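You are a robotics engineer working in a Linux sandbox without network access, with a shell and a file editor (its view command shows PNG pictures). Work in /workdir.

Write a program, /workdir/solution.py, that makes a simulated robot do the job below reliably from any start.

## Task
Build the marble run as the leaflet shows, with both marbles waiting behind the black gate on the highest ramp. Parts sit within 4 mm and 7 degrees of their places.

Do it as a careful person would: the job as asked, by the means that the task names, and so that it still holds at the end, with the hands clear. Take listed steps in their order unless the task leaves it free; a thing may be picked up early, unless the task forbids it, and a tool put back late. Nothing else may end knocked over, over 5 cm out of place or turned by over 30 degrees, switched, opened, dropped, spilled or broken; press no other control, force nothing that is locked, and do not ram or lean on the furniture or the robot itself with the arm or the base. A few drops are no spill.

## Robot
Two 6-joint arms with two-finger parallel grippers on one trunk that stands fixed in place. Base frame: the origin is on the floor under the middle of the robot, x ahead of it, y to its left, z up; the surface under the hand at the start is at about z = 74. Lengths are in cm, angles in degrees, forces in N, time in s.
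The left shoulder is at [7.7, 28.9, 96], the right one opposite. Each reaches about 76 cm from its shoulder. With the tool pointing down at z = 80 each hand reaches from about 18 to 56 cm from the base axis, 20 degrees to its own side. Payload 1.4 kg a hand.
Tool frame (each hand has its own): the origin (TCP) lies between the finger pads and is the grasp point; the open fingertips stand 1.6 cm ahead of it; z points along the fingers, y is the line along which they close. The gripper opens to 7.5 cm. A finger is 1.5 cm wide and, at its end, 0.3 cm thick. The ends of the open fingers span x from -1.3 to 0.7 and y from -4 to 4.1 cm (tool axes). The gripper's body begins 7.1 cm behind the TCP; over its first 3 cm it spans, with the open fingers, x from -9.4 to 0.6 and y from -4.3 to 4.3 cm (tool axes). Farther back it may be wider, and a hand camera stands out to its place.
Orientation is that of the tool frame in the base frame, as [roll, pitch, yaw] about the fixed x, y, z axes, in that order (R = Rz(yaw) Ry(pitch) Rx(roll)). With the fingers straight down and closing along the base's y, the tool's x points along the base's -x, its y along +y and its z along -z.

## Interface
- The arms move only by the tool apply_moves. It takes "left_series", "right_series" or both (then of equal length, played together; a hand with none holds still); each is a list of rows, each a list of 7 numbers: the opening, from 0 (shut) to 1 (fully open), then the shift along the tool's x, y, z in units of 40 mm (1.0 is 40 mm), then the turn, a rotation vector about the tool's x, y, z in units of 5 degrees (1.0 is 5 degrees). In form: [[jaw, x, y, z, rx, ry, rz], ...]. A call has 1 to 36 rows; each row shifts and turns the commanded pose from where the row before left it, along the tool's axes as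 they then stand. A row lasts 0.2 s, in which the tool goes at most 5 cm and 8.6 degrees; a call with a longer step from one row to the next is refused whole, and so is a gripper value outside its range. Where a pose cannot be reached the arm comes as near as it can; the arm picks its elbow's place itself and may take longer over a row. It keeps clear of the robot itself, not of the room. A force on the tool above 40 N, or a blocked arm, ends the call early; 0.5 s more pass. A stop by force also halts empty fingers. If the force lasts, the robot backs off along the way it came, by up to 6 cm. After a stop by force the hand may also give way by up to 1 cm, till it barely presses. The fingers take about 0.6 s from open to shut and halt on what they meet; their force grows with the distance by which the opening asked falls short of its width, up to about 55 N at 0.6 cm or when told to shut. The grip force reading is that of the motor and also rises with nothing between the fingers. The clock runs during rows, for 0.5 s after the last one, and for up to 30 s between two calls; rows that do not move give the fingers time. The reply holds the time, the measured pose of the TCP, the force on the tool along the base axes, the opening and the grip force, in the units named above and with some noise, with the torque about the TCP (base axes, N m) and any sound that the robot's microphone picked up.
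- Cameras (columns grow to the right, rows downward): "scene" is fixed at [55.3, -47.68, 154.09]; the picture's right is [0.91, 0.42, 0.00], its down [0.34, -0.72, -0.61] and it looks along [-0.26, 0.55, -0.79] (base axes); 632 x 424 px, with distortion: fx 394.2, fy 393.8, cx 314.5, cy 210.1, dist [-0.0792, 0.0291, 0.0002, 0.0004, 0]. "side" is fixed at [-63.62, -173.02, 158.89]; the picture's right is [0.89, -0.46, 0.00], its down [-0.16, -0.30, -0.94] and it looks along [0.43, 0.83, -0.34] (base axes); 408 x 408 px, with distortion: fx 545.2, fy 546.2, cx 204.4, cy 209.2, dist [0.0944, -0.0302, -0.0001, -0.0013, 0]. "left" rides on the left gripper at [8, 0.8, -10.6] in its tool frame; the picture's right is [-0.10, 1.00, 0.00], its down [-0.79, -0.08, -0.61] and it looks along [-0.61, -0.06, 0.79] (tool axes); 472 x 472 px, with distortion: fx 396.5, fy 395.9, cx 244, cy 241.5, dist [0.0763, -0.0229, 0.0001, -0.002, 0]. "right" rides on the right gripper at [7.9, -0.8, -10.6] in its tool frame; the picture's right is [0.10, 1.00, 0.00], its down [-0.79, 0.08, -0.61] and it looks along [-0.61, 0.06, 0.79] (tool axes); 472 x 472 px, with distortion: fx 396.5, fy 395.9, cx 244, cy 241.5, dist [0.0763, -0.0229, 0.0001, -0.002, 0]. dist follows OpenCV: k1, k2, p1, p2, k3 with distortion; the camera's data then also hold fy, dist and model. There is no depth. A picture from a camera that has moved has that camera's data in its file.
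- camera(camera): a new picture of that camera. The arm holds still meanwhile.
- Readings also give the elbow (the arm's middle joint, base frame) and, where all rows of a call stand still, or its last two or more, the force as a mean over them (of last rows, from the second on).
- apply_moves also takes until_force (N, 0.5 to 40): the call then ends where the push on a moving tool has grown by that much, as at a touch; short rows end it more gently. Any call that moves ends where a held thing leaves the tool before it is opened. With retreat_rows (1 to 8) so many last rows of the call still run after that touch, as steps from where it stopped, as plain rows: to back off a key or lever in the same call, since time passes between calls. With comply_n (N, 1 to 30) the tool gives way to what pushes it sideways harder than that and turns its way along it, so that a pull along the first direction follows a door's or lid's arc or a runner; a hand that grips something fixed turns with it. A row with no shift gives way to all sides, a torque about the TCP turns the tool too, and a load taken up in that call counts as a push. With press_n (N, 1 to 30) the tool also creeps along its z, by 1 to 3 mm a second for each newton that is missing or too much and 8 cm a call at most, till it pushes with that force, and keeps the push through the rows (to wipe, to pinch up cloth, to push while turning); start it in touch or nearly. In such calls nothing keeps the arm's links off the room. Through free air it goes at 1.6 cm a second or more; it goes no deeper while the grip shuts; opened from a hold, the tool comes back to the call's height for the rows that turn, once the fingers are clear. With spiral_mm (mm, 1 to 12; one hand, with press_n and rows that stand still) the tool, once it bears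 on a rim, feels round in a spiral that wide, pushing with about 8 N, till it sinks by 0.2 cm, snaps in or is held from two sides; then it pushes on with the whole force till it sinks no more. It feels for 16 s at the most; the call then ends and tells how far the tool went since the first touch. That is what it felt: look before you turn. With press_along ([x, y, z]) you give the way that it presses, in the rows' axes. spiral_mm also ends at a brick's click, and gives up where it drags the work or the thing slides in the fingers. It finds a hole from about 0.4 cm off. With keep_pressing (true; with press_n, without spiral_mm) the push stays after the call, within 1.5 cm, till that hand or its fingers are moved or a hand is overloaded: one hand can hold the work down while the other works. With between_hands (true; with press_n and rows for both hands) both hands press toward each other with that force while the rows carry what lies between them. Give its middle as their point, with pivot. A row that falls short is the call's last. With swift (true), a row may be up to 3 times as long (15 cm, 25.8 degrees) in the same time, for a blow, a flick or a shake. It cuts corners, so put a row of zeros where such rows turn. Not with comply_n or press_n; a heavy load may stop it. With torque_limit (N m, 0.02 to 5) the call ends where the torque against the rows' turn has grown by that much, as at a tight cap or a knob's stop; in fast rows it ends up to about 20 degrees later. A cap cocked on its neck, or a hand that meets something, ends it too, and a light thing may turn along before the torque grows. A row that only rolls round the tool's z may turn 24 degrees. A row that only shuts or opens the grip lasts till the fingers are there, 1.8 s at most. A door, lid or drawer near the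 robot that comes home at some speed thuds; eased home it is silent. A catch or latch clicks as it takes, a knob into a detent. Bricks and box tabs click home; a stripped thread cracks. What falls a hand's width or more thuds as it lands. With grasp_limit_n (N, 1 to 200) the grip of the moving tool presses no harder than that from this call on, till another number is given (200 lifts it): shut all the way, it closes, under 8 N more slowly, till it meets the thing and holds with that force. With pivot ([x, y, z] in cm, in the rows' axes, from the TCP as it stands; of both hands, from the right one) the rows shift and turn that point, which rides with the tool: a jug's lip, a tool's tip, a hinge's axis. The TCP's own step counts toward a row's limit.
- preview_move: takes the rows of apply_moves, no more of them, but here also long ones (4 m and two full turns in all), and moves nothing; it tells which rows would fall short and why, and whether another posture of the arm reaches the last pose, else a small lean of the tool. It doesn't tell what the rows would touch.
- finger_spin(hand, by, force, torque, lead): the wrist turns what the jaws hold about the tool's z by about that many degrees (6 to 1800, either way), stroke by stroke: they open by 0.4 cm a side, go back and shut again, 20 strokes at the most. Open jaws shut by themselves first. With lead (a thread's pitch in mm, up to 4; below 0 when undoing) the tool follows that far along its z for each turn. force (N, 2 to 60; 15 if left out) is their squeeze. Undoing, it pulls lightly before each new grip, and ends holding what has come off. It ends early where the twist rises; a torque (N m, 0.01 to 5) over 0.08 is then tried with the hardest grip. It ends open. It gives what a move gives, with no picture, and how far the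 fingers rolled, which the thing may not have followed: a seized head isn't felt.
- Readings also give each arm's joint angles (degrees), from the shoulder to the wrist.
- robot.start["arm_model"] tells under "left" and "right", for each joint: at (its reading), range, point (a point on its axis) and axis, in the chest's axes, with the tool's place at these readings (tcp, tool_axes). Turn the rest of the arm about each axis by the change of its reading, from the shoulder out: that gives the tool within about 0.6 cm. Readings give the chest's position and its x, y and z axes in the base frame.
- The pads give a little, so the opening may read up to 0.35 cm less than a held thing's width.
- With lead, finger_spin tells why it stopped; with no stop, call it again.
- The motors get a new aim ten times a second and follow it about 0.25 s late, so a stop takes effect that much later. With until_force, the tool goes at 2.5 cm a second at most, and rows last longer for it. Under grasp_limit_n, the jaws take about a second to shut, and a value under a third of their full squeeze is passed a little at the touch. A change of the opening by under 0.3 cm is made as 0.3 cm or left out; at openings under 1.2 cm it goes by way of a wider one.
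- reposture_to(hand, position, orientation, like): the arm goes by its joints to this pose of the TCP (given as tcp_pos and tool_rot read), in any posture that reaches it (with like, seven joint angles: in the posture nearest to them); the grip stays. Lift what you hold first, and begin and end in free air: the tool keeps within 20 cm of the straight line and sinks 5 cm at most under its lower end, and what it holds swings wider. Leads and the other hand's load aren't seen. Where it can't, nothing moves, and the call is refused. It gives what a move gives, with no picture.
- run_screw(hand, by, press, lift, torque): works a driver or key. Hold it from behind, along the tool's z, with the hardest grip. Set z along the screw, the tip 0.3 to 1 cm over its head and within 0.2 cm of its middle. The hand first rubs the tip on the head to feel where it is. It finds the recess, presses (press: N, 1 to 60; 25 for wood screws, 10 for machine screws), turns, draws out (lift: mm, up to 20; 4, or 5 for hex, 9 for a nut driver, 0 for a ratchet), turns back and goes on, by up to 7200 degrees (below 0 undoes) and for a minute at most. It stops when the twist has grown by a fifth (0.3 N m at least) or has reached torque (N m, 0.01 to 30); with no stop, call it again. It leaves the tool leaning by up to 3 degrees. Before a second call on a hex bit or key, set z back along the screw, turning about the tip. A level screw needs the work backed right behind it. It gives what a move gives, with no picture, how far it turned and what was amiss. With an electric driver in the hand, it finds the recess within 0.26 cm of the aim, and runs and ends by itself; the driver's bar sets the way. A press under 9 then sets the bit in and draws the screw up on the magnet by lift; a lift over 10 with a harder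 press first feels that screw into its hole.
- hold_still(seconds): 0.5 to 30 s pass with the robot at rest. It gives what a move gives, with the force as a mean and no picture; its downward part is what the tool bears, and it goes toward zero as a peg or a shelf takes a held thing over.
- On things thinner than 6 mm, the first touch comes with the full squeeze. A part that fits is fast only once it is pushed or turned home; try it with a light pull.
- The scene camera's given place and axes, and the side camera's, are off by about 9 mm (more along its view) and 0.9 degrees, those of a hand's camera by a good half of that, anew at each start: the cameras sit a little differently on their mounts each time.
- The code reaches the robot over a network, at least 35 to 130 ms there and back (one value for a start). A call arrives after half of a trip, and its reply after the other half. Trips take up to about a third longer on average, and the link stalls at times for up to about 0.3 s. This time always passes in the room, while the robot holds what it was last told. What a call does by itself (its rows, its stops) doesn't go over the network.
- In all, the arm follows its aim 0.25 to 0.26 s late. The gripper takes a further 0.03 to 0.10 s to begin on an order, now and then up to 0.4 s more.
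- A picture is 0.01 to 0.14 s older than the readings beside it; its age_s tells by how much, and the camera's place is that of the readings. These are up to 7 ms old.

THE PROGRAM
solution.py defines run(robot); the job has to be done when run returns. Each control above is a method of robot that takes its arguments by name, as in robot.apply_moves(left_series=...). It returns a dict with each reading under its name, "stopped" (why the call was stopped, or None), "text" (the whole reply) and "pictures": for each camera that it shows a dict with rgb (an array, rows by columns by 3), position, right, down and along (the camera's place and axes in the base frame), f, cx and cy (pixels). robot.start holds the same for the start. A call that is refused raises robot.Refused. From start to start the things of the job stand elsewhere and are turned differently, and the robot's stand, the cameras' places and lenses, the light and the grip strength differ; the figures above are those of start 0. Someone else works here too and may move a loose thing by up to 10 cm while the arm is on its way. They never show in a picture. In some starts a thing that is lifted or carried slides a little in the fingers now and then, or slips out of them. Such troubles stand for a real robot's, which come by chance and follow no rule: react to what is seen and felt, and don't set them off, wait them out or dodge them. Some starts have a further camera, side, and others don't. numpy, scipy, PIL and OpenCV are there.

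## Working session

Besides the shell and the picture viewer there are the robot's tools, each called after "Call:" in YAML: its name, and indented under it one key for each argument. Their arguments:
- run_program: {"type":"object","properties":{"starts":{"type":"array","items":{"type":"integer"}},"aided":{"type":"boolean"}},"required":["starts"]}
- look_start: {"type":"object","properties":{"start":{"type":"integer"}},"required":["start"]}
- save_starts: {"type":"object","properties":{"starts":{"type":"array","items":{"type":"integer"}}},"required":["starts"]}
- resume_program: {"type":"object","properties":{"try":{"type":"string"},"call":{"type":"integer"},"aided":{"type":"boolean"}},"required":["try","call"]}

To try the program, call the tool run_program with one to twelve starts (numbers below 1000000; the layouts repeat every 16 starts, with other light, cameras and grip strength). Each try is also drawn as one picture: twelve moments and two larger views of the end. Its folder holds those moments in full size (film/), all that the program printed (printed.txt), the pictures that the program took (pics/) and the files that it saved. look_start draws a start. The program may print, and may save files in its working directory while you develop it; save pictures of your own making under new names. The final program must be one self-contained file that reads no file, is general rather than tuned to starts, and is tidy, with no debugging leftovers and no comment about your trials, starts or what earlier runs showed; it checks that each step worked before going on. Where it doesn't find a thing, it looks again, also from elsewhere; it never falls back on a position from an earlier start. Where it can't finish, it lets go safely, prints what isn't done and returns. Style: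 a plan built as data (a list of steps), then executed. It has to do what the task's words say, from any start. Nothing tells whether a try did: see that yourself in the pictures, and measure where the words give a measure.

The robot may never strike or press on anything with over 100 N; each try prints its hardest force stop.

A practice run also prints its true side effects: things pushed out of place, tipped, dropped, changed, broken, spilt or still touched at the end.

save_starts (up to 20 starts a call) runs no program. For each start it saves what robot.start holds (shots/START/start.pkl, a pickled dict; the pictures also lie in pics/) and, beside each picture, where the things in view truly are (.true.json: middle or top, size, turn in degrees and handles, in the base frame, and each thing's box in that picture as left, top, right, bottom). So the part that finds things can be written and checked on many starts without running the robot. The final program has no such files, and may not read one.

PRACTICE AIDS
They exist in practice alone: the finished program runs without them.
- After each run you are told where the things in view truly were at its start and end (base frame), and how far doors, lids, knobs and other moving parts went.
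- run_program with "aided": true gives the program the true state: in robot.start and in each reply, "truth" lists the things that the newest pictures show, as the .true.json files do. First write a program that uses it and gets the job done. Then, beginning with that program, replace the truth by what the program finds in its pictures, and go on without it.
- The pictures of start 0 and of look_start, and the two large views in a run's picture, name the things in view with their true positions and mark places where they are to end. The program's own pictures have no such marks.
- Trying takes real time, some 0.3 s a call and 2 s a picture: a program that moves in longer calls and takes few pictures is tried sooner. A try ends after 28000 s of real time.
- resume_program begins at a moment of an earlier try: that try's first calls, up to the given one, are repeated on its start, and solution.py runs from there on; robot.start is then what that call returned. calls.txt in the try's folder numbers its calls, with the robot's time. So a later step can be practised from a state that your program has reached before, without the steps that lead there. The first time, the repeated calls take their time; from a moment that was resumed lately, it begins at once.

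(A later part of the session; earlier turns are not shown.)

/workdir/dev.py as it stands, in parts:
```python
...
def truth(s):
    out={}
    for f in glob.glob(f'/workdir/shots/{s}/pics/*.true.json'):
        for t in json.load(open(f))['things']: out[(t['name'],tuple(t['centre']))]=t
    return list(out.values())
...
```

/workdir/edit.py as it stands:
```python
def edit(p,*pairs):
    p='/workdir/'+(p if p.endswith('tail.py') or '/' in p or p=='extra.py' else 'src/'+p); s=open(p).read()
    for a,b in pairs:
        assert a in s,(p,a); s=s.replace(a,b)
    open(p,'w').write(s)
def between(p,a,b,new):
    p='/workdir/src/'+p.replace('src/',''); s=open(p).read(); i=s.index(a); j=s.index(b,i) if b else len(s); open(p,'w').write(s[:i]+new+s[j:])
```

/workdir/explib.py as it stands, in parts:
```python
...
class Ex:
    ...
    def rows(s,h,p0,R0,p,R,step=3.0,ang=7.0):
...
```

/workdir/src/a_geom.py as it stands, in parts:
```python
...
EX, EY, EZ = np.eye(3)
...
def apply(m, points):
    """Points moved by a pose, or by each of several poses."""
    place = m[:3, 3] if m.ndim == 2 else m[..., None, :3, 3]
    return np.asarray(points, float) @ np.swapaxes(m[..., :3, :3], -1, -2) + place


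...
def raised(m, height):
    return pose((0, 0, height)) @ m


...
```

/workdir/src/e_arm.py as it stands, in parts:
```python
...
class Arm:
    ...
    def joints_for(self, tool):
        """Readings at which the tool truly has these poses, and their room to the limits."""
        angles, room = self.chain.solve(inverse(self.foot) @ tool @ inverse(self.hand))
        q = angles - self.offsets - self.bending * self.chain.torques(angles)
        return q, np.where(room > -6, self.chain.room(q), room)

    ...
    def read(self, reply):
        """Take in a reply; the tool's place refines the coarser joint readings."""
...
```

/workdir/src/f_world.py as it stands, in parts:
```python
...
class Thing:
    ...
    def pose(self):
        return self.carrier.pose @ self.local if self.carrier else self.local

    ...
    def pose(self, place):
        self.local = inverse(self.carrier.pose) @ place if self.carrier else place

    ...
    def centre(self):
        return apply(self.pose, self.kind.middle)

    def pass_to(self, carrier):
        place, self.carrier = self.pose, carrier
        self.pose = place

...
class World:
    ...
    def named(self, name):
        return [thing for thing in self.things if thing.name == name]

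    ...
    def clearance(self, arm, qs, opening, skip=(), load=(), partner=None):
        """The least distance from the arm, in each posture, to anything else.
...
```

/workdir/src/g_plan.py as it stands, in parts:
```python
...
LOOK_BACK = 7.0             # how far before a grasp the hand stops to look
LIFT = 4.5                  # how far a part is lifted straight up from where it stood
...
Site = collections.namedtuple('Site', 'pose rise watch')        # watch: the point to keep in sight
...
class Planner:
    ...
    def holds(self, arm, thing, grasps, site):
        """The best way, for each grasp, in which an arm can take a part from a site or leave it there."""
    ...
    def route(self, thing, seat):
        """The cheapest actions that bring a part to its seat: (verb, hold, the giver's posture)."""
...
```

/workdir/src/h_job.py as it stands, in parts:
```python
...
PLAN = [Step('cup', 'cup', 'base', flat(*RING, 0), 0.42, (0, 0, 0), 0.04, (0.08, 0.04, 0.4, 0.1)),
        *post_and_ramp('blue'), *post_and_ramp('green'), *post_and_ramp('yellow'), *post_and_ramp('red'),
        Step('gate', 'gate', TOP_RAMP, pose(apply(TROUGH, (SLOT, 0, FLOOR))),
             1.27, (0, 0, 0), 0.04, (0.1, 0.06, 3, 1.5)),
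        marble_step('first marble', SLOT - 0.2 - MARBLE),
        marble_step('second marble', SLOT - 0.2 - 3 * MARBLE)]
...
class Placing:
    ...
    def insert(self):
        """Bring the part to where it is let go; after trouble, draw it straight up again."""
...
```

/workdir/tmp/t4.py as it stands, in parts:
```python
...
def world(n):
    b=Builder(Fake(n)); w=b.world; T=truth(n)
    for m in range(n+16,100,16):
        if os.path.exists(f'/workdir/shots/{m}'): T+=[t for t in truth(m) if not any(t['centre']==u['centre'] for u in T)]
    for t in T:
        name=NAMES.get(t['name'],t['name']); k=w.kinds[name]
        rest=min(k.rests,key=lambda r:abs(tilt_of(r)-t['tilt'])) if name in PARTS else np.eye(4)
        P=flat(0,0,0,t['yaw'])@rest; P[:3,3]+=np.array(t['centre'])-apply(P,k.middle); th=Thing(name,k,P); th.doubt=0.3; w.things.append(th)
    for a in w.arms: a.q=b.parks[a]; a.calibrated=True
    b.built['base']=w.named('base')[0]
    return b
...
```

```bash
cd /workdir && cat src/c_parts.py
```

```text
# ---------------------------------------------------------------- the parts (cm)

TABLE, BOARD, DECK = 74.0, 74.9, 76.6       # tops of the table, the parts boards and the base
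POSTS = {'blue': 5.8, 'green': 9.4, 'yellow': 13.0, 'red': 16.6}
SOCKETS = {'blue': flat(6, -1, 0, 90), 'green': flat(-1, -6, 0, 0),     # x: the way its ramp runs
           'yellow': flat(-6, 1, 0, -90), 'red': flat(1, 6, 0, 180)}
RING = (6.0, 6.6)
PEGS = [(0.6, y) for y in (-8.8, -2.4, 4.0, 10.4)]
HOMES = {'ramp': ('ramp board', [flat(*peg, 0.3, yaw) for peg in PEGS for yaw in (0, 180)]),
         'gate': ('post board', [flat(4.5, -2.5, 0)])}
SOCKET_DEPTH, COLLAR_DEPTH, SLOT, MARBLE = 2.0, 2.1, 2.84, 1.25
FALL = math.tan(math.radians(8))
TROUGH = np.array([[1, 0, 0, 0], [0, 1, 0, 0], [-FALL, 0, 1, 2.43], [0, 0, 0, 1]])

PAD = (0, 0, 0.6)                           # the middle of the grip, in the tool's frame
Grasp = collections.namedtuple('Grasp', 'tool width opening cost')


def finger_rings(opening, side):
    """A finger's sections from its end back to the palm, in the tool's frame."""
    sections = [(1.55, -0.55, 0.27), (-1.2, -3.0, 0.75), (-4.0, -5.5, 1.9), (-6.6, -9.4, 2.5)]
    return np.array([[(x, side * (opening / 2 + y), z)
                      for x, y in ((0.58, 0), (0.58, thick), (back, 0.3), (back, 0))]
                     for z, back, thick in sections])


@functools.lru_cache(None)
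def gripper(opening):
    """The hand's body at an opening, and dots all over it."""
    body = Shape()
    body.solids = [block((-9.4, 0.6), (-4.5, 4.5), (-10.1, -6.6)),
                   block((-8.6, -0.2), (-4.2, 4.2), (-14, -10.1)),
                   block((-0.2, 8), (-1.2, 1.2), (-12.6, -11.2)),
                   block((6.8, 9.4), (-2, 2), (-12.2, -9.4))]
    dots = []
    for solid in body.solids:
        sides = zip(solid.corners.min(0), solid.corners.max(0))
        grid = np.array(list(itertools.product(*(np.linspace(a, b, math.ceil((b - a) / 2.2) + 1)
                                                 for a, b in sides))))
        dots += list(grid[solid.distance(grid) > -0.01])
    for side in (-1, 1):
        rings = finger_rings(opening, side)
        for low, high, rows in zip(rings, rings[1:], (5, 3, 3)):
            body.solids.append(Solid(np.r_[low, high]))
            for inner, outer, outer_back, inner_back in np.linspace(low, high, rows + 1):
                count = math.ceil((inner[0] - inner_back[0]) / 1.5) + 1
                dots += [*np.linspace(inner, inner_back, count), *np.linspace(outer, outer_back, count)]
    return body, np.unique(np.round(dots, 3), axis=0)


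def hand_dots(opening):
    """Dots all over the hand, and a margin for each that grows away from the fingertips."""
    dots = gripper(round(opening, 1))[1]
    return dots, 0.7 * ramp_up(-dots[:, 2], 1, 8)


def hand_shape(opening, own):
    """What of a hand can hide things from a camera: from its own, the palm and fingers alone."""
    shape, solids = Shape(), gripper(round(opening, 1))[0].solids
    shape.solids = solids[:1] + solids[4:] if own else solids
    return shape


def finger_edges(opening):
    """The outline of the two fingers as their own hand's camera sees it."""
    edges = Shape(step=0.2)
    outer = np.array([(0.57, 0.27, 1.3), (0.585, 0.74, -1.2), (0.595, 1.9, -4.0)])
    outer[0, 1] = 0.305
    inner = np.array([(-0.64, 0, 1.4), (-1.775, 0, 0.14), (-5.5, 0.25, -4.0)])
    end = np.array([(0.57, 0.03, 1.51), (0.57, 0.24, 1.51)])
    for side in (-1, 1):
        for line, out in ((outer, side * EY), (inner, -side * EY), (end, EZ)):
            line = (line + (0, opening / 2, 0)) * (1, side, 1)
            for a, b in zip(line, line[1:]):
                for point in edges.along(a, b):
                    edges.add_samples([point, unit(b - a), out, out], Shape.OUTER, '')
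    return edges


def grasps(point, across, way, leans, width, gap=1.3, depth=0.6, cost=0.0):
    """Grasps that close across a point, coming in along a way that leans about the closing line."""
    for side, lean in itertools.product((1, -1), leans):
        y, z = side * across, turn(across * lean) @ way
        tool = pose(point, np.c_[np.cross(y, z), y, z]) @ pose((0.15, 0, -depth))
        yield Grasp(tool, width, min(width + gap, 7.5), cost + min(abs(lean), 90) / 150)


class Kind:
    """What a sort of part looks like, how it can lie and how it can be held."""

    def __init__(self, shape, solids=None, turns=(0,), flips=(), holds=(), weight_at=None, step=0.5,
                 force=45):
        self.shape, self.solids, self.step, self.force = shape, solids or shape.solids, step, force
        self.hider = shape
        corners = np.concatenate([solid.corners for solid in self.solids])
        self.corners, self.box = corners, block(*zip(corners.min(0), corners.max(0)))
        self.hull, self.middle, self.radius = Solid(corners), self.box.middle, self.box.radius
        edges = [np.linspace(a, b, math.ceil(np.linalg.norm(b - a) / 1.5) + 1)
                 for solid in self.solids for a, b, _, _ in solid.edges()]
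        dots = np.concatenate(edges)
        self.dots = dots[np.unique(np.round(dots / 0.7), axis=0, return_index=True)[1]]
        self.same = np.array([pose(axes=turn(EZ * yaw) @ turn(flip))
                              for flip in (0 * EX, *flips) for yaw in turns])
        self.period = 360 / len(turns)
        self.grasps = [grasp for grasp in holds if self.takes(grasp)]
        self.rests = self.resting(self.middle if weight_at is None else np.array(weight_at))

    def distance(self, points, radii=0):
        """Distance of points, or balls, from the part; from its box where that is far enough."""
        out = self.box.distance(points)
        near = out - radii < 4
        if near.any():
            out[near] = np.min([solid.distance(points[near]) for solid in self.solids], axis=0)
        return out - radii

    def takes(self, grasp):
        """Whether the hand fits round the part, open and shut."""
        _, shut = gripper(grasp.width + 0.1)
        palm = shut[shut[:, 2] < -6]
        return (self.distance(apply(grasp.tool, shut)).min() > 0.02
                and self.distance(apply(grasp.tool, palm)).min() > 0.6)

    def resting(self, centre):
        """The poses in which the part can lie on a level surface, upright first."""
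        hull, downs, rests = self.hull, [], []
        for k in np.argsort(hull.normals[:, 2]):
            normal, offset = hull.normals[k], hull.offsets[k]
            foot = centre - (centre @ normal + offset + 0.01) * normal
            known = any((self.same[:, :3, :3] @ normal @ down > 0.97).any() for down in downs)
            if hull.distance(foot) < -0.005 and not known:
                downs.append(normal)
                axes = Rotation.align_vectors([-EZ], [normal])[0].as_matrix()
                rests.append(pose((0, 0, -offset), axes))
        return rests

    def yaws(self, rest):
        """The turns about the vertical at which the part, lying so, looks different."""
        if not len(self.shape.rows):
            return [0]
        alike = sum((rest @ same @ inverse(rest))[2, 2] > 0.99 for same in self.same)
        span = np.hypot(*(apply(rest, self.corners) - apply(rest, self.middle))[:, :2].T).max()
        count = 1 if alike > 8 else math.ceil(2 * np.pi / alike * span / self.step / 1.3)
        return np.arange(count) * 360 / alike / count

    def levelled(self, place):
        """The pose set straight, if it is close to one in which the part can lie."""
        ups = np.array([(place @ same @ inverse(rest))[:3, 2] for rest in self.rests for same in self.same])
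        up = ups[ups[:, 2].argmax()]
        if up[2] < 0.99 or not len(self.shape.rows):
            return place
        return swung(place, np.r_[0, 0, 0, np.degrees(np.cross(up, EZ))], apply(place, self.middle))


def make_base():
    shape = Shape([block((-10, 10), (-10, 10), (-2.3, 0))], 'wood', 0.5)
    shape.solids, shape.step = [block((-10, 10), (-10, 10), (-2.3, -0.08))], 0.35
    for colour, socket in SOCKETS.items():
        for half, z, up, out, tint in ((1.5, 0.1, 1, 1, colour), (1.5, 0, -1, 1, colour), (1.09, 0.1, 1, -1, '')):
            shape.add_square(half, z, up, out, Shape.FAINT, tint, socket[:2, 3])
    shape.step = 0.6
    for radius, out in ((3.3, 1), (3.0, -1)):
        shape.add_circle(radius, 0.42, 1, out, Shape.OUTER, 'white', RING)
    return Kind(shape, [block((-10, 10), (-10, 10), (TABLE - DECK, 0))], step=0.7)


def make_board(length, fittings):
    shape = Shape([block((-8, 8), (-length / 2, length / 2), (-0.9, 0))], 'wood', 0.6)
    shape.add([block((x - a, x + a), (y - b, y + b), (0, height))
               for x, y, a, b, height in fittings], '')
    kind = Kind(shape, step=0.8)
    kind.hider = Shape()
    kind.hider.solids = shape.solids[1:]
    return kind


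def make_leaflet():
    sheet = block((-21, 21), (0, 0.2), (0, 29.7), pose(axes=turn((-26.8, 0, 0))))
    return Kind(Shape([sheet], 'white', 1.2), step=1.5,
                solids=[sheet, Solid(np.r_[sheet.corners, [(-15, 19.3, 0), (15, 19.3, 0)]])])


def make_post(colour):
    half = POSTS[colour] / 2
    holds = [*grasps((0, 0, half - 1.3), EY, -EZ, range(-100, 101, 10), 2.0, gap=1.6),
             *grasps((0, 0, max(half - 4.5, 0)), EY, -EZ, range(-120, 121, 15), 2.0, gap=1.6, cost=1.0)]
    return Kind(Shape([block((-1, 1), (-1, 1), (-half, half))], colour, 0.2, 0.115),
                turns=(0, 90, 180, 270), flips=[180 * EX], holds=holds, step=0.4)


def make_ramp():
    high, low = -6.9, 5.7
    collar = np.array(list(itertools.product((-1.46, 1.46), (-1.46, 1.46), (0.0, 1.0))))
    collar[:, 2] *= TROUGH[2, 3] - FALL * collar[:, 0]
    solids = [block((high, low), (-1.9, 1.9), (0, 0.31), TROUGH),
              block((high, low), (1.6, 1.9), (0, 1.6), TROUGH),
              block((high, low), (-1.9, -1.6), (0, 1.6), TROUGH),
              block((high, high + 4.3), (-1.9, -1.6), (0, 3.1), TROUGH),
              block((high, high + 0.3), (-1.9, 1.9), (0, 1.6), TROUGH), Solid(collar)]
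    ribs = [block((SLOT + 0.25 * a, SLOT + 0.45 * a), (1.36 * b, 1.6 * b), (0.31, 1.58), TROUGH)
            for a in (-1, 1) for b in (-1, 1)]
    holds = []
    for x, cost in ((0, 0), (-1.6, 0.4), (1.6, 0.5), (-4.8, 1.2), (4.4, 1.4)):
        holds += grasps(apply(TROUGH, (x, 0, 0.8)), EY, -EZ, range(-170, 181, 10), 3.8, cost=cost)
    for side in (-1, 1):
        holds += grasps((0, 0, 1.0), EX, side * EY, range(-90, 91, 15), 2.92, cost=2.0)
    return Kind(Shape(solids + ribs), solids, holds=holds, weight_at=(-0.8, 0, 2.9))


def make_cup():
    shape = Round(2.95, 2.8, 'orange', 0.3)
    for radius, z, up, out in ((2.95, 2.8, 1, 1), (2.65, 2.8, 1, -1), (2.95, 0, -1, 1)):
        shape.add_circle(radius, z, up, out, Shape.OUTER, 'orange')
    holds = [*grasps((0, 0, 1.7), EY, -EZ, range(-60, 61, 15), 5.9, gap=1.6),
             *grasps((0, 0, 1.1), EY, -EZ, range(120, 241, 30), 5.9, gap=1.6)]
    return Kind(shape, turns=range(0, 360, 15), holds=holds, force=18)


def make_gate():
    solids = [block((-0.2, 0.2), (-1.55, 1.55), (0, 2.3)), block((-0.2, 0.2), (-1.2, 1.2), (2.3, 3.7))]
    holds = [*grasps((0, 0, 3.2), EY, -EZ, range(-70, 71, 10), 2.4, gap=1.6, depth=0.9),
             *grasps((0, 0, 3.0), EX, -EZ, range(-70, 71, 10), 0.4, gap=1.8, cost=0.8),
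             *grasps((0, 0, 0.8), EY, -EZ, range(-170, 181, 20), 3.1, depth=1.2, cost=1.0),
             *grasps((0, 0, 0.8), EX, -EZ, range(90, 271, 30), 0.4, gap=1.8, cost=1.0)]
    return Kind(Shape(solids, 'black', 0.15, 0.1), turns=(0, 180), holds=holds, step=0.3)


def make_marble():
    holds = list(grasps((0, 0, 0), EY, -EZ, [0], 2.5, gap=1.6, depth=0.9))[:1]
    shape = Round(0.98 * MARBLE, 0, 'teal', 0.15)       # its very rim mirrors the surroundings
    kind = Kind(shape, turns=range(0, 360, 15), holds=holds, step=0.4,
                flips=[lean * EY for lean in range(-60, 61, 15) if lean], force=15)
    kind.rests = [pose((0, 0, MARBLE))]
    return kind


def make_kinds():
    holders = [(x, y, 1.5, 1.5, 1.4) for x in (-4, 3.5) for y in (5, 11)]
    holders += [(4.5, -2.5, 0.67, 2.03, 0.9), (2.5, -9.8, 0.8, 0.8, 0.3), (-4.5, -9.8, 0.8, 0.8, 0.3)]
    pegs = [(x, y, 1.0, 1.0, 2.3) for x, y in PEGS]
    return {'base': make_base(), 'leaflet': make_leaflet(),
            'post board': make_board(28, holders), 'ramp board': make_board(27, pegs),
            'cup': make_cup(), 'ramp': make_ramp(), 'gate': make_gate(), 'marble': make_marble(),
            **{colour + ' post': make_post(colour) for colour in POSTS}}
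```

```bash
cd /workdir && python3 - <<'E'
from edit import edit
edit('./tmp/t4.py',("""T+=[t for t in truth(m) if not any(t['centre']==u['centre'] for u in T)]""","""T+=[t for t in truth(m) if t['name'] not in [u['name'] for u in T]]"""))
E
timeout 560 python3 tmp/t4.py 3 12 14
```

```text
start 3 []: cup R2.7>R2.8g0.3w5.9 2s | blu R1.2>L5.0>L1.1g0.2w2.0 3s | ram L1.7>L1.4g0.2w3.8 1s | gre R1.7>R2.3g0.3w2.0 1s | ram L0.5>R3.8>R1.9g1.5w3.8 2s | yel R0.7>R1.5g0.2w2.0 0s | ram L1.8>L1.4g0.2w3.8 1s | red R1.2>R2.3g0.3w2.0 0s | ram FAIL 0s | gat R0.6>L5.5>R4.9>R3.3g0.5w2.4 13s | mar L4.2>L2.0g0.0w2.5 1s | mar L2.6>L2.0g0.0w2.5 1s | 
start 12 []: cup R1.4>R0.9g0.0w5.9 3s | blu R1.7>R1.0g0.2w2.0 2s | ram L2.3>L0.6g0.0w3.8 1s | gre R1.5>R1.0g0.2w2.0 2s | ram L1.0>L1.7g0.1w3.8 1s | yel R0.1>R0.2g0.1w2.0 1s | ram L0.1>R3.9>L3.8>L1.5g0.2w3.8 5s | red R0.1>R0.3g0.1w2.0 1s | ram R0.3>L4.3>L2.8g0.9w3.8 1s | gat R0.6>R0.9g0.1w2.4 1s | mar R1.5>R1.5g0.0w2.5 1s | mar FAIL 2s | 
start 14 []: cup L2.0>L2.1g0.2w5.9 2s | blu R1.6>R0.8g0.2w2.0 1s | ram L0.8>R3.9>R0.8g1.4w3.8 2s | gre R1.9>R0.8g0.2w2.0 1s | ram L1.1>L0.7g0.1w3.8 1s | yel R0.8>R2.7g0.2w2.0 1s | ram L0.9>L1.0g0.0w3.8 1s | red R1.8>R1.7g0.3w2.0 1s | ram FAIL 0s | gat R2.4>R2.0g1.1w0.4 1s | mar R1.3>R2.9g0.0w2.5 1s | mar L1.4>L2.5g0.0w2.5 1s | 
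```

```bash
cd /workdir && cat > tmp/t5.py <<'E'
import sys; sys.path.insert(0,'/workdir'); sys.path.insert(0,'/workdir/tmp')
exec(open('/workdir/tmp/t4.py').read().split("if __name__")[0])
def why(b,arm,thing,site):
    w=b.world; place,rise,watch=site; rows=[]
    for away in (withdrawn,raised):
      for i,g in enumerate(thing.kind.grasps):
        tools=place@np.array([s@g.tool for s in thing.kind.same])
        qs,room=arm.joints_for(np.stack([tools,away(tools,3),away(tools,LOOK_BACK),raised(tools,rise/2),raised(tools,rise)],axis=1))
        for k in range(len(tools)):
            if room[k].min()>-3:
                gaps=w.clearance(arm,qs[k],g.opening,[thing])
                rows.append((min(gaps.min()-0.2,(room[k].min()-2.5)/3),away.__name__,i,g.width,tools[k][:3,2].round(2),room[k].round(1),gaps.round(1)))
    rows.sort(key=lambda r:-r[0])
    for r in rows[:4]: print('    ',arm.name,*r[1:])
n,label=int(sys.argv[1]),int(sys.argv[2])
b=world(n); w=b.world
for k,step in enumerate(PLAN):
    things=[t for t in w.named(step.part) if t not in b.built.values()]
    seat=b.seat(step); site=Site(seat, step.depth + 3, apply(seat, step.foot) + (step.depth + 0.3) * EZ)
    for thing in sorted(things,key=lambda t:-abs(t.centre[1])):
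        if k==label: break
        if len(things)==1 or b.planner.route(thing,site): break
    if k==label:
        print(step.label,thing.centre,'seat',seat[:3,3])
        for arm in w.arms:
            print('  take',len(b.planner.holds(arm,thing,thing.kind.grasps,Site(thing.pose,LIFT,thing.centre)))); why(b,arm,thing,Site(thing.pose,LIFT,thing.centre))
            print('  put',len(b.planner.holds(arm,thing,thing.kind.grasps,site))); why(b,arm,thing,site)
        break
    thing.pose=b.built[step.on].pose@step.seat; thing.pass_to(b.built['base']); b.built[step.label]=thing
E
python3 tmp/t5.py 3 8; python3 tmp/t5.py 12 11; python3 tmp/t5.py 14 8
```

```text
ramp on the red post [57.5 30.8 78.4] seat [50.83  8.95 89.3 ]
  take 0
  put 15
     right withdrawn 47 3.8 [ 0.31  0.7  -0.64] [20.8 20.7 19.8 18.4 15.5] [1.5 2.7 5.5 2.5 4.2]
     right withdrawn 169 3.8 [ 0.35  0.79 -0.5 ] [31.  31.5 31.4 29.4 27.5] [1.5 2.4 5.1 2.3 4.1]
     right raised 47 3.8 [ 0.31  0.7  -0.64] [20.8 17.9 12.8 18.4 15.5] [1.5 3.  5.7 2.5 4.2]
     right raised 169 3.8 [ 0.35  0.79 -0.5 ] [31.  29.1 25.8 29.4 27.5] [1.5 2.8 4.8 2.3 4.1]
  take 0
     left raised 270 3.8 [ 0.01 -0.17 -0.98] [8.2 6.4 1.6 6.9 5. ] [1.5 3.  6.  2.6 4.1]
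     left withdrawn 270 3.8 [ 0.01 -0.17 -0.98] [8.2 6.3 1.4 6.9 5. ] [1.5 2.9 6.  2.6 4.1]
     left raised 241 3.8 [ 0.02 -0.5  -0.87] [8.3 6.2 0.8 6.8 4.7] [1.7 2.9 6.  2.7 3.9]
     left withdrawn 241 3.8 [ 0.02 -0.5  -0.87] [8.3 6.  0.1 6.8 4.7] [1.7 2.4 6.  2.7 3.9]
  put 0
second marble [ 17.2 -13.4  75.2] seat [ 34.61 -12.69  94.98]
  take 0
     right withdrawn 0 2.5 [-0.64  0.31 -0.71] [45.  38.  28.5 41.1 36.9] [-1.8 -1.9 -0.3 -1.6 -1.5]
     right withdrawn 0 2.5 [-0.53  0.46 -0.71] [41.  42.2 37.4 40.2 39.8] [-0.9 -0.7 -0.4 -1.1 -1.9]
     right withdrawn 0 2.5 [-0.38  0.33 -0.87] [31.9 33.4 36.7 32.1 32.8] [-1.8 -1.2 -1.1 -1.6 -2. ]
     right raised 0 2.5 [-0.64  0.31 -0.71] [45.  39.7 31.9 41.1 36.9] [-1.8 -2.1 -2.1 -1.6 -1.5]
  put 1
     right withdrawn 0 2.5 [ 0.15  0.48 -0.87] [40.5 33.4 23.9 37.1 33.6] [0.7 1.7 5.  1.6 2.1]
     right raised 0 2.5 [ 0.15  0.48 -0.87] [40.5 33.6 24.5 37.1 33.6] [0.7 2.1 5.3 1.6 2.1]
     right withdrawn 0 2.5 [ 0.03  0.5  -0.87] [32.6 25.4 15.7 29.2 25.8] [0.6 1.5 5.  1.3 1.8]
     right raised 0 2.5 [ 0.03  0.5  -0.87] [32.6 25.8 16.6 29.2 25.8] [0.6 1.8 5.3 1.3 1.8]
  take 0
     left withdrawn 0 2.5 [-0.33 -0.38 -0.87] [5.9 7.1 8.8 5.9 5.9] [-1.9 -1.5 -1.4 -2.  -2.3]
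     left withdrawn 0 2.5 [-0.25  0.05 -0.97] [13.6 12.   8.2 13.1 12.2] [-2.5 -1.  -1.5 -1.1 -1.3]
     left raised 0 2.5 [-0.23  0.11 -0.97] [ 5.7  4.6 -2.   5.   3.5] [-2.5 -1.6 -2.  -1.5 -1.7]
     left raised 0 2.5 [-0.25  0.05 -0.97] [13.6 12.8 10.3 13.1 12.2] [-2.5 -1.1 -1.5 -1.1 -1.3]
  put 1
     left withdrawn 0 2.5 [-0.05 -0.86 -0.5 ] [36.  35.3 33.8 34.9 33.7] [0.5 1.8 4.3 1.4 1.9]
     left raised 0 2.5 [-0.05 -0.86 -0.5 ] [36.  33.7 30.  34.9 33.7] [0.5 1.9 5.2 1.4 1.9]
     left withdrawn 0 2.5 [-0.27 -0.82 -0.5 ] [28.6 27.  24.  27.4 26. ] [0.4 1.7 4.3 1.4 2.2]
     left raised 0 2.5 [-0.27 -0.82 -0.5 ] [28.6 26.  21.6 27.4 26. ] [0.4 2.2 5.2 1.4 2.2]
ramp on the red post [66.3 40.2 75.5] seat [51.81 12.89 89.3 ]
  take 0
  put 0
  take 0
     left raised 295 2.92 [ 0.58 -0.24 -0.78] [16.7 15.8 13.6 16.1 15.1] [0.3 0.3 0.3 0.3 0.3]
     left withdrawn 295 2.92 [ 0.58 -0.24 -0.78] [16.7 18.4 19.8 16.1 15.1] [ 0.3  0.1 -0.2  0.3  0.3]
     left withdrawn 262 3.8 [ 0.4  -0.11 -0.91] [10.  12.5 14.6  9.3  8.2] [-0.6  1.9  1.3  1.6  2.4]
     left raised 262 3.8 [ 0.4  -0.11 -0.91] [10.   9.   6.4  9.3  8.2] [-0.6  2.4  2.4  1.6  2.4]
  put 26
     left withdrawn 230 3.8 [ 0.51 -0.39 -0.77] [25.2 24.2 22.3 22.7 19.7] [1.8 3.4 6.  3.6 5.7]
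     left raised 230 3.8 [ 0.51 -0.39 -0.77] [25.2 22.2 17.  22.7 19.7] [1.8 3.9 6.  3.6 5.7]
     left withdrawn 44 3.8 [ 0.27 -0.21 -0.94] [15.7 12.8  7.  12.   7. ] [1.5 2.9 6.  2.5 4.7]
     left withdrawn 45 3.8 [ 0.4  -0.3  -0.87] [25.5 23.9 20.8 22.9 19.7] [1.5 2.8 5.9 2.5 4.7]
```

```bash
cd /workdir && cat src/d_chain.py src/e_arm.py
```

```text
# ---------------------------------------------------------------- kinematics

JOINTS = [0, 1, 3, 4, 5, 6]               # the six readings that belong to real joints
DOWN = np.diag([-1.0, 1.0, -1.0])


def about(axis, degrees):
    """Rotation matrices about one of the three axes."""
    angle = np.radians(degrees)
    i, j = (axis + 1) % 3, (axis + 2) % 3
    m = np.zeros(np.shape(angle) + (3, 3))
    m[..., axis, axis] = 1
    m[..., i, i] = m[..., j, j] = np.cos(angle)
    m[..., j, i] = np.sin(angle)
    m[..., i, j] = -np.sin(angle)
    return m


class Chain:
    """An arm's geometry: a turning foot, three parallel joints, and a wrist that swings and rolls."""

    def __init__(self, model, chest):
        point = np.array(model['point'])[JOINTS] + chest
        at = np.array(model['at'])[JOINTS]
        self.limits = np.array(model['range'])[JOINTS].T
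        self.hand = model['axis'][0][2]
        self.foot = np.r_[point[0, :2], point[1, 2]]
        heading = about(2, self.hand * at[0])
        upper, fore, wrist = np.diff(point[1:5], axis=0) @ heading
        down = about(1, at[1:4].sum())[:, 2]
        self.offset = (point[1] - point[0]) @ heading[:, 0]
        self.lengths = np.linalg.norm(upper), np.linalg.norm(fore), wrist @ down
        self.kink = math.degrees(math.atan2(fore[0], fore[2])) - at[1] - at[2]
        self.tip = np.zeros(3)
        bare = self.tool(at)
        self.tip = (model['tcp'] + np.asarray(chest) - bare[:3, 3]) @ bare[:3, :3]

    def links(self, q):
        """For joint angles: shoulder, elbow, wrist, hand pivot; the joints' axes; the tool's pose."""
        q = np.asarray(q, float)
        heading = about(2, self.hand * q[..., 0])
        pitches = np.cumsum(q[..., 1:4], axis=-1) + (0, self.kink, 0)
        points = [self.foot + self.offset * heading[..., 0]]
        for i, length in enumerate(self.lengths):
            frame = heading @ about(1, pitches[..., i])
            points.append(points[-1] + length * frame[..., 2])
        axes = frame @ about(0, self.hand * (q[..., 4] - 90)) @ about(2, self.hand * q[..., 5])
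        tool = np.zeros(q.shape[:-1] + (4, 4))
        tool[..., :3, :3], tool[..., :3, 3], tool[..., 3, 3] = axes, points[-1] + axes @ self.tip, 1
        pins = [self.hand * heading[..., 2], *[heading[..., 1]] * 3,
                self.hand * frame[..., 0], self.hand * axes[..., 2]]
        return np.stack(points, axis=-2), np.stack(pins, axis=-2), tool

    def tool(self, q):
        return self.links(q)[2]

    def slopes(self, q, point):
        """Shift (cm) and turn (degrees) of a point on the hand for one degree of each joint."""
        points, pins, _ = self.links(q)
        centres = np.r_[[self.foot], points, points[-1:]]
        return np.r_[np.radians(np.cross(pins, point - centres)).T, pins.T]

    def torques(self, q):
        """Roughly what the arm's own weight puts on each joint, in N m."""
        points, pins, tool = self.links(q)
        palm = tool[..., :3, 3] + tool[..., :3, :3] @ (-4, 0, -9)
        shoulder, elbow, wrist, pivot = np.moveaxis(points, -2, 0)
        masses = [(1, 1.0, (shoulder + elbow) / 2), (2, 1.0, (elbow + wrist) / 2),
                  (3, 0.8, pivot), (5, 0.7, palm)]
        out = np.zeros(np.shape(q))
        for joint, centre in enumerate([shoulder, elbow, wrist, pivot, pivot], 1):
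            lever = sum(kg * (place - centre) for last, kg, place in masses if last >= joint)
            out[..., joint] = 0.0981 * (pins[..., joint, :] * np.cross(lever, -EZ)).sum(axis=-1)
        return out

    def solve(self, tool):
        """Joint angles for tool poses, elbow up, and how many degrees they are from any limit."""
        upper, fore, wrist = self.lengths
        pivot = tool[..., :3, 3] - tool[..., :3, :3] @ self.tip - self.foot
        heading = np.degrees(np.arctan2(pivot[..., 1], pivot[..., 0]))
        m = about(2, -heading) @ tool[..., :3, :3]
        pitch = np.arctan2(m[..., 0, 2], m[..., 2, 2]) % (2 * np.pi)
        out = np.hypot(pivot[..., 0], pivot[..., 1]) - self.offset - wrist * np.sin(pitch)
        up = pivot[..., 2] - wrist * np.cos(pitch)
        stretch = (out ** 2 + up ** 2 - upper ** 2 - fore ** 2) / (2 * upper * fore)
        bend = np.arccos(np.clip(stretch, -1, 1))
        lean = np.arctan2(out, up) - np.arctan2(fore * np.sin(bend), upper + fore * np.cos(bend))
        lean, bend, pitch = np.degrees([lean, bend, pitch])
        elbow = bend - self.kink
        q = np.stack([self.hand * heading, lean, elbow, pitch - lean - elbow,
                      90 - self.hand * np.degrees(np.arcsin(np.clip(m[..., 1, 2], -1, 1))),
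                      self.hand * np.degrees(np.arctan2(m[..., 1, 0], m[..., 1, 1]))], axis=-1)
        return q, self.room(q)

    def room(self, q):
        room = np.minimum(q - self.limits[0], self.limits[1] - q).min(axis=-1)
        return np.minimum(room, (q[..., 2] + self.kink - 14) / 2)
# ---------------------------------------------------------------- one arm

class Trouble(Exception):
    """Something did not go as it should; the step is looked at afresh."""


SAG = np.array([0, 0.02, 0.11, 0.2, 1.1, 0])              # degrees for each N m of weight
FRICTION = np.array([[0.5, 0.44, 0.35, 0.88, 0.78, 0.82],   # degrees of aim that it swallows,
                     [0, 0.12, 0.17, 0.15, 0.2, 0]])       # and more for each N m
PULSE_GAIN = np.array([0.45, 0.9, 0.7, 0.55, 0.5, 0.5])
LEAST_STEP = np.array([0.25, 0.2, 0.25, 0.03, 0.03, 0.06])
NIMBLE = np.array([0.12, 0.12, 0.12, 0.6, 0.6, 1.5])        # how gladly a joint is used to trim
ERROR_SPREAD = np.array([[2.0] * 6,                             # joint offsets
                         [1e-3, 0.15, 0.2, 0.4, 0.8, 0.5],      # bending for each N m
                         [1.2, 1.2, 0.7, 0.5, 0.5, 0.5],        # pose of the arm's foot
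                         [0.2, 0.2, 0.2, 1.0, 1.0, 1.0]]).ravel()   # pose of the hand
BALL_RADII = np.array([5.0, 5.0, 6.0, 5.0, 4.5, 4.5, 5.0, 5.0, 4.5, 4.5])


class Arm:
    """An arm with soft, sticky joints whose readings are off by errors that can be calibrated.

    q is the joints' reading, aim what they were last told, and pose the tool's true pose.
    """

    def __init__(self, robot, name):
        start = robot.start
        self.robot, self.name = robot, name
        self.chain = Chain(start['arm_model'][name], start['chest position'])
        self.slack, self.stiction = np.ones((2, 2, 6))  # learnt factors on friction, down and up
        self.set_errors(np.zeros(len(ERROR_SPREAD)))
        self.read(start)
        self.mount = inverse(self.chain.tool(self.q)) @ Picture(start['pictures'][name]).eye
        self.opening, self.calibrated, self.grasp = self.width, False, None
        self.resync()

    def set_errors(self, errors):
        self.errors = errors
        self.offsets, self.bending, foot, hand = errors.reshape(4, 6)
        self.foot, self.hand = swung(np.eye(4), foot, self.chain.foot), nudge(hand)

    def true_angles(self, q):
        q = q + self.offsets
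        return q + self.bending * self.chain.torques(q)

    def tool(self, q):
        return self.foot @ self.chain.tool(self.true_angles(q)) @ self.hand

    @property
    def pose(self):
        return self.tool(self.q)

    def joints_for(self, tool):
        """Readings at which the tool truly has these poses, and their room to the limits."""
        angles, room = self.chain.solve(inverse(self.foot) @ tool @ inverse(self.hand))
        q = angles - self.offsets - self.bending * self.chain.torques(angles)
        return q, np.where(room > -6, self.chain.room(q), room)

    def centred(self, held):
        """A held part's pose in the hand, put straight between the pads."""
        return nudge(six_of(held @ self.grasp.tool) * (1, 0, 1, 0, 1, 0)) @ inverse(self.grasp.tool)

    def balls(self, q):
        """Centres of balls that cover the arm from the shoulder to the hand."""
        points, pins, tool = self.chain.links(self.true_angles(q))
        shoulder, elbow, wrist, pivot = np.moveaxis(points, -2, 0)
        centres = [shoulder + (elbow - shoulder) * k for k in (0.4, 0.7, 1)]
        centres += [elbow + (wrist - elbow) * k for k in (0.25, 0.5, 0.75, 1)]
        centres += [pivot, pivot - 5 * self.chain.hand * pins[..., 4, :], pivot + 5 * tool[..., :3, 2]]
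        return apply(self.foot, np.stack(centres, axis=-2))

    def shape(self):
        """The arm's links as they hide things from a camera."""
        shape, balls = Shape(), np.r_[[self.chain.foot - 8 * EZ], self.balls(self.q)]
        corners = 3.8 * np.r_[np.eye(3), -np.eye(3), unit(list(itertools.product((-1, 1), repeat=3)))]
        shape.solids = [Solid(np.r_[balls[a] + corners, balls[b] + corners])
                        for a, b in ((0, 3), (3, 7), (7, 10), (8, 9))]
        return shape

    def calibrate(self, sights, base, doubt):
        """Fit the errors to sights of the base: (reading, its pose to the camera, covariance).

        The base may stand about doubt cm off the given pose; its fitted pose is returned.
        """
        qs, seens, covers = map(np.array, zip(*sights))
        whiten = inverse(np.linalg.cholesky(covers + np.diag([0.08] * 3 + [0.13] * 3) ** 2))
        centre = pose(base[:3, 3])

        def placed(z):
            return swung(base, doubt * np.r_[z[:2], 0, 0, 0, z[2]], base[:3, 3])

        def misses(z):
            self.set_errors(z[3:] * ERROR_SPREAD)
            off = inverse(centre) @ self.tool(qs) @ self.mount @ seens @ inverse(placed(z)) @ centre
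            return np.r_[(whiten @ six_of(off)[..., None]).ravel(), z]

        z = np.zeros(3 + len(ERROR_SPREAD))
        for _ in range(4):
            now = misses(z)
            slopes = np.array([misses(z + step) - now for step in 1e-3 * np.eye(len(z))]).T * 1e3
            z = z - np.linalg.lstsq(slopes, now, rcond=None)[0]
        self.misfit = np.linalg.norm(misses(z)[:-len(z)].reshape(-1, 6), axis=1)
        return placed(z)

    def read(self, reply):
        """Take in a reply; the tool's place refines the coarser joint readings."""
        q = np.array(reply[self.name + '_joint angles'])[JOINTS]
        place = self.chain.tool(q)[:3, 3]
        slopes = self.chain.slopes(q, place)[:3]
        off = np.array(reply[self.name + '_tcp_pos']) - place
        self.q = q + slopes.T @ np.linalg.solve(slopes @ slopes.T + 0.1 * np.eye(3), off)
        self.width = reply[self.name + '_grip_width']

    def resync(self):
        """Make the command known again, by telling the arm to be where it is."""
        self.aim = self.q.copy()
        tool = self.chain.tool(self.q)
        try:
            self.read(self.robot.reposture_to(
                hand=self.name, position=tool[:3, 3].tolist(), like=np.insert(self.q, 2, 0).tolist(),
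                orientation=Rotation.from_matrix(tool[:3, :3]).as_euler('xyz', degrees=True).tolist()))
        except self.robot.Refused:
            pass

    def send(self, aims, **options):
        """Play joint aims, one to a row."""
        path = [self.aim]
        for aim in np.clip(aims, self.chain.limits[0] + 0.2, self.chain.limits[1] - 0.2):
            distance, angle = gap(*self.chain.tool(np.array([path[-1], aim])))
            path += list(np.linspace(path[-1], aim, int(max(distance / 4.6, angle / 8)) + 2)[1:])
        tools = self.chain.tool(np.array(path))
        steps = six_of(inverse(tools[:-1]) @ tools[1:]) / (4, 4, 4, 5, 5, 5)
        rows = np.c_[np.full(len(steps), min(self.opening / 7.5, 1)), steps]
        for some in np.array_split(rows, math.ceil(len(rows) / 36)):
            reply = self.robot.apply_moves(**{self.name + '_series': some.tolist()}, **options)
            self.read(reply)
            if reply['stopped'] or 'out of reach' in reply['text']:
                self.resync()
                raise Trouble(f"the {self.name} arm was stopped: {reply['stopped'] or 'out of reach'}")
        self.aim = path[-1]

    def lengths(self, path):
        """How long each step of a joint path is, in cm or the like."""
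        tools = self.chain.tool(path)
        steps = six_of(inverse(tools[:-1]) @ tools[1:])
        return np.max([np.linalg.norm(steps[:, :3], axis=1), np.linalg.norm(steps[:, 3:], axis=1) / 1.9,
                       np.abs(np.diff(path, axis=0)).max(axis=1) / 2], axis=0)

    def lead(self, q, way=0, factors=np.ones((2, 6))):
        """The aim that holds the joints at q, or just makes them move on up or down."""
        torques = self.chain.torques(q)
        friction = (FRICTION[0] + FRICTION[1] * np.abs(torques)) * np.where(way > 0, *factors[::-1])
        return q - SAG * torques + way * friction

    @staticmethod
    def learn(factors, way, short):
        """Correct the factors on friction by how far the joints fell short."""
        for j in np.flatnonzero(way):
            side = int(way[j] > 0)
            factors[side, j] = np.clip(factors[side, j] + np.clip(short[j], -0.2, 0.2), 0.4, 1.9)

    def follow(self, path, pace, free=True):
        """Go along a joint path at some cm a row, each joint led by the width of its friction."""
        times = np.r_[0, np.cumsum(self.lengths(path) / pace + 1e-6)]
        ticks = np.linspace(0, times[-1], math.ceil(times[-1]) + 1)
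        qs = np.array([np.interp(ticks, times, joint) for joint in path.T]).T
        qs = np.r_[qs[:1], qs[:1], qs, qs[-1:], qs[-1:]]
        qs = (qs[:-2] + 2 * qs[1:-1] + qs[2:]) / 4
        way, aims, moving = np.zeros(6), [], np.ptp(path, axis=0) > 0.12
        for before, q in zip(qs, qs[1:]):
            way = np.where(np.abs(q - before) > 0.004, np.sign(q - before), way)
            aims.append(self.lead(q, way, self.slack))
        self.send(np.where(moving, aims + aims[-1:] * 2 + [self.lead(path[-1])], self.aim))
        if free and np.abs(path[-1] - self.q).max() > 1.5:
            self.resync()
        elif free:
            way *= np.abs(path[-1] - path[0]) > 2
            self.learn(self.slack, way, 0.2 * (path[-1] - self.q) * way)

    def line(self, goal):
        """The joint path on which the tool goes straight to a pose."""
        now = self.pose
        step = six_of(inverse(now) @ goal)
        count = math.ceil(max(np.linalg.norm(step[:3]), np.linalg.norm(step[3:]) / 2)) + 2
        path, room = self.joints_for(np.array([now @ nudge(step * k) for k in np.linspace(0, 1, count)]))
        if room[1:].min() < min(0.5, room[0]):
            raise Trouble(f'the {self.name} arm cannot reach that far')
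        return np.r_[[self.q], path[1:]]

    def slide(self, goal, pace=0.8, free=True):
        self.follow(self.line(goal), pace, free)

    def pulse(self, step):
        """Move joints by fractions of a degree, with a short push beyond their friction."""
        way, before = np.sign(step), self.q
        push = self.lead(before, way, self.stiction) + step / PULSE_GAIN
        self.send(np.where(way, [self.lead(before), push, push, self.lead(before + step)], self.aim))
        self.learn(self.stiction, way, 0.4 * (before + step - self.q) * way / PULSE_GAIN)

    def miss(self, goal, point, sinking):
        """What is left to go for a point on the hand, and how the joints act on that.

        If the shoulder is yet to sink to the goal's height, it is what will be left then.
        """
        now = self.pose
        at = apply(now, point)
        left = np.r_[apply(goal, point) - at, turn_of(goal[:3, :3] @ now[:3, :3].T)]
        slopes = self.chain.slopes(self.true_angles(self.q), apply(inverse(self.foot), at))
        if sinking:
            across = np.eye(6) - np.outer(slopes[:, 1] / slopes[2, 1], np.eye(6)[2])
            return across @ left, across @ slopes
        return left, slopes

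    def trim(self, goal, point, near, straight, sinking=False):
        """One pulse that brings a point on the hand toward a goal. True if none is needed.

        near is the miss (cm) that is put up with along each axis, straight that in degrees.
        """
        scale = np.r_[np.ones(3) * near, [straight] * 3]
        left, slopes = self.miss(goal, point, sinking)
        left, slopes = left / scale, slopes / scale[:, None]
        if np.linalg.norm(left.reshape(2, 3), axis=1).max() < 1:
            return True
        for _ in range(2):
            step = np.linalg.solve(slopes.T @ slopes + np.diag(0.12 / NIMBLE ** 2), slopes.T @ left)
            slopes = slopes * (np.abs(step) > LEAST_STEP)
        step[np.abs(step) < LEAST_STEP] = 0
        if step.any():
            self.pulse(step / max(1, np.abs(step).max() / 1.5))
        return not step.any()

    def sink(self, point, drop):
        """Lower a point on the hand by the shoulder alone, so that no other joint jerks."""
        _, slopes = self.miss(self.pose, point, False)
        self.follow(np.array([self.q, self.q - np.eye(6)[1] * drop / slopes[2, 1]]), 0.15, free=False)

    def relax(self):
        """Stop pushing on whatever the hand has met."""
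        self.send([self.lead(self.q)] * 2)

    def grip(self, opening, force=200):
        self.opening = opening
        self.send([self.aim] * 3, grasp_limit_n=force)
```

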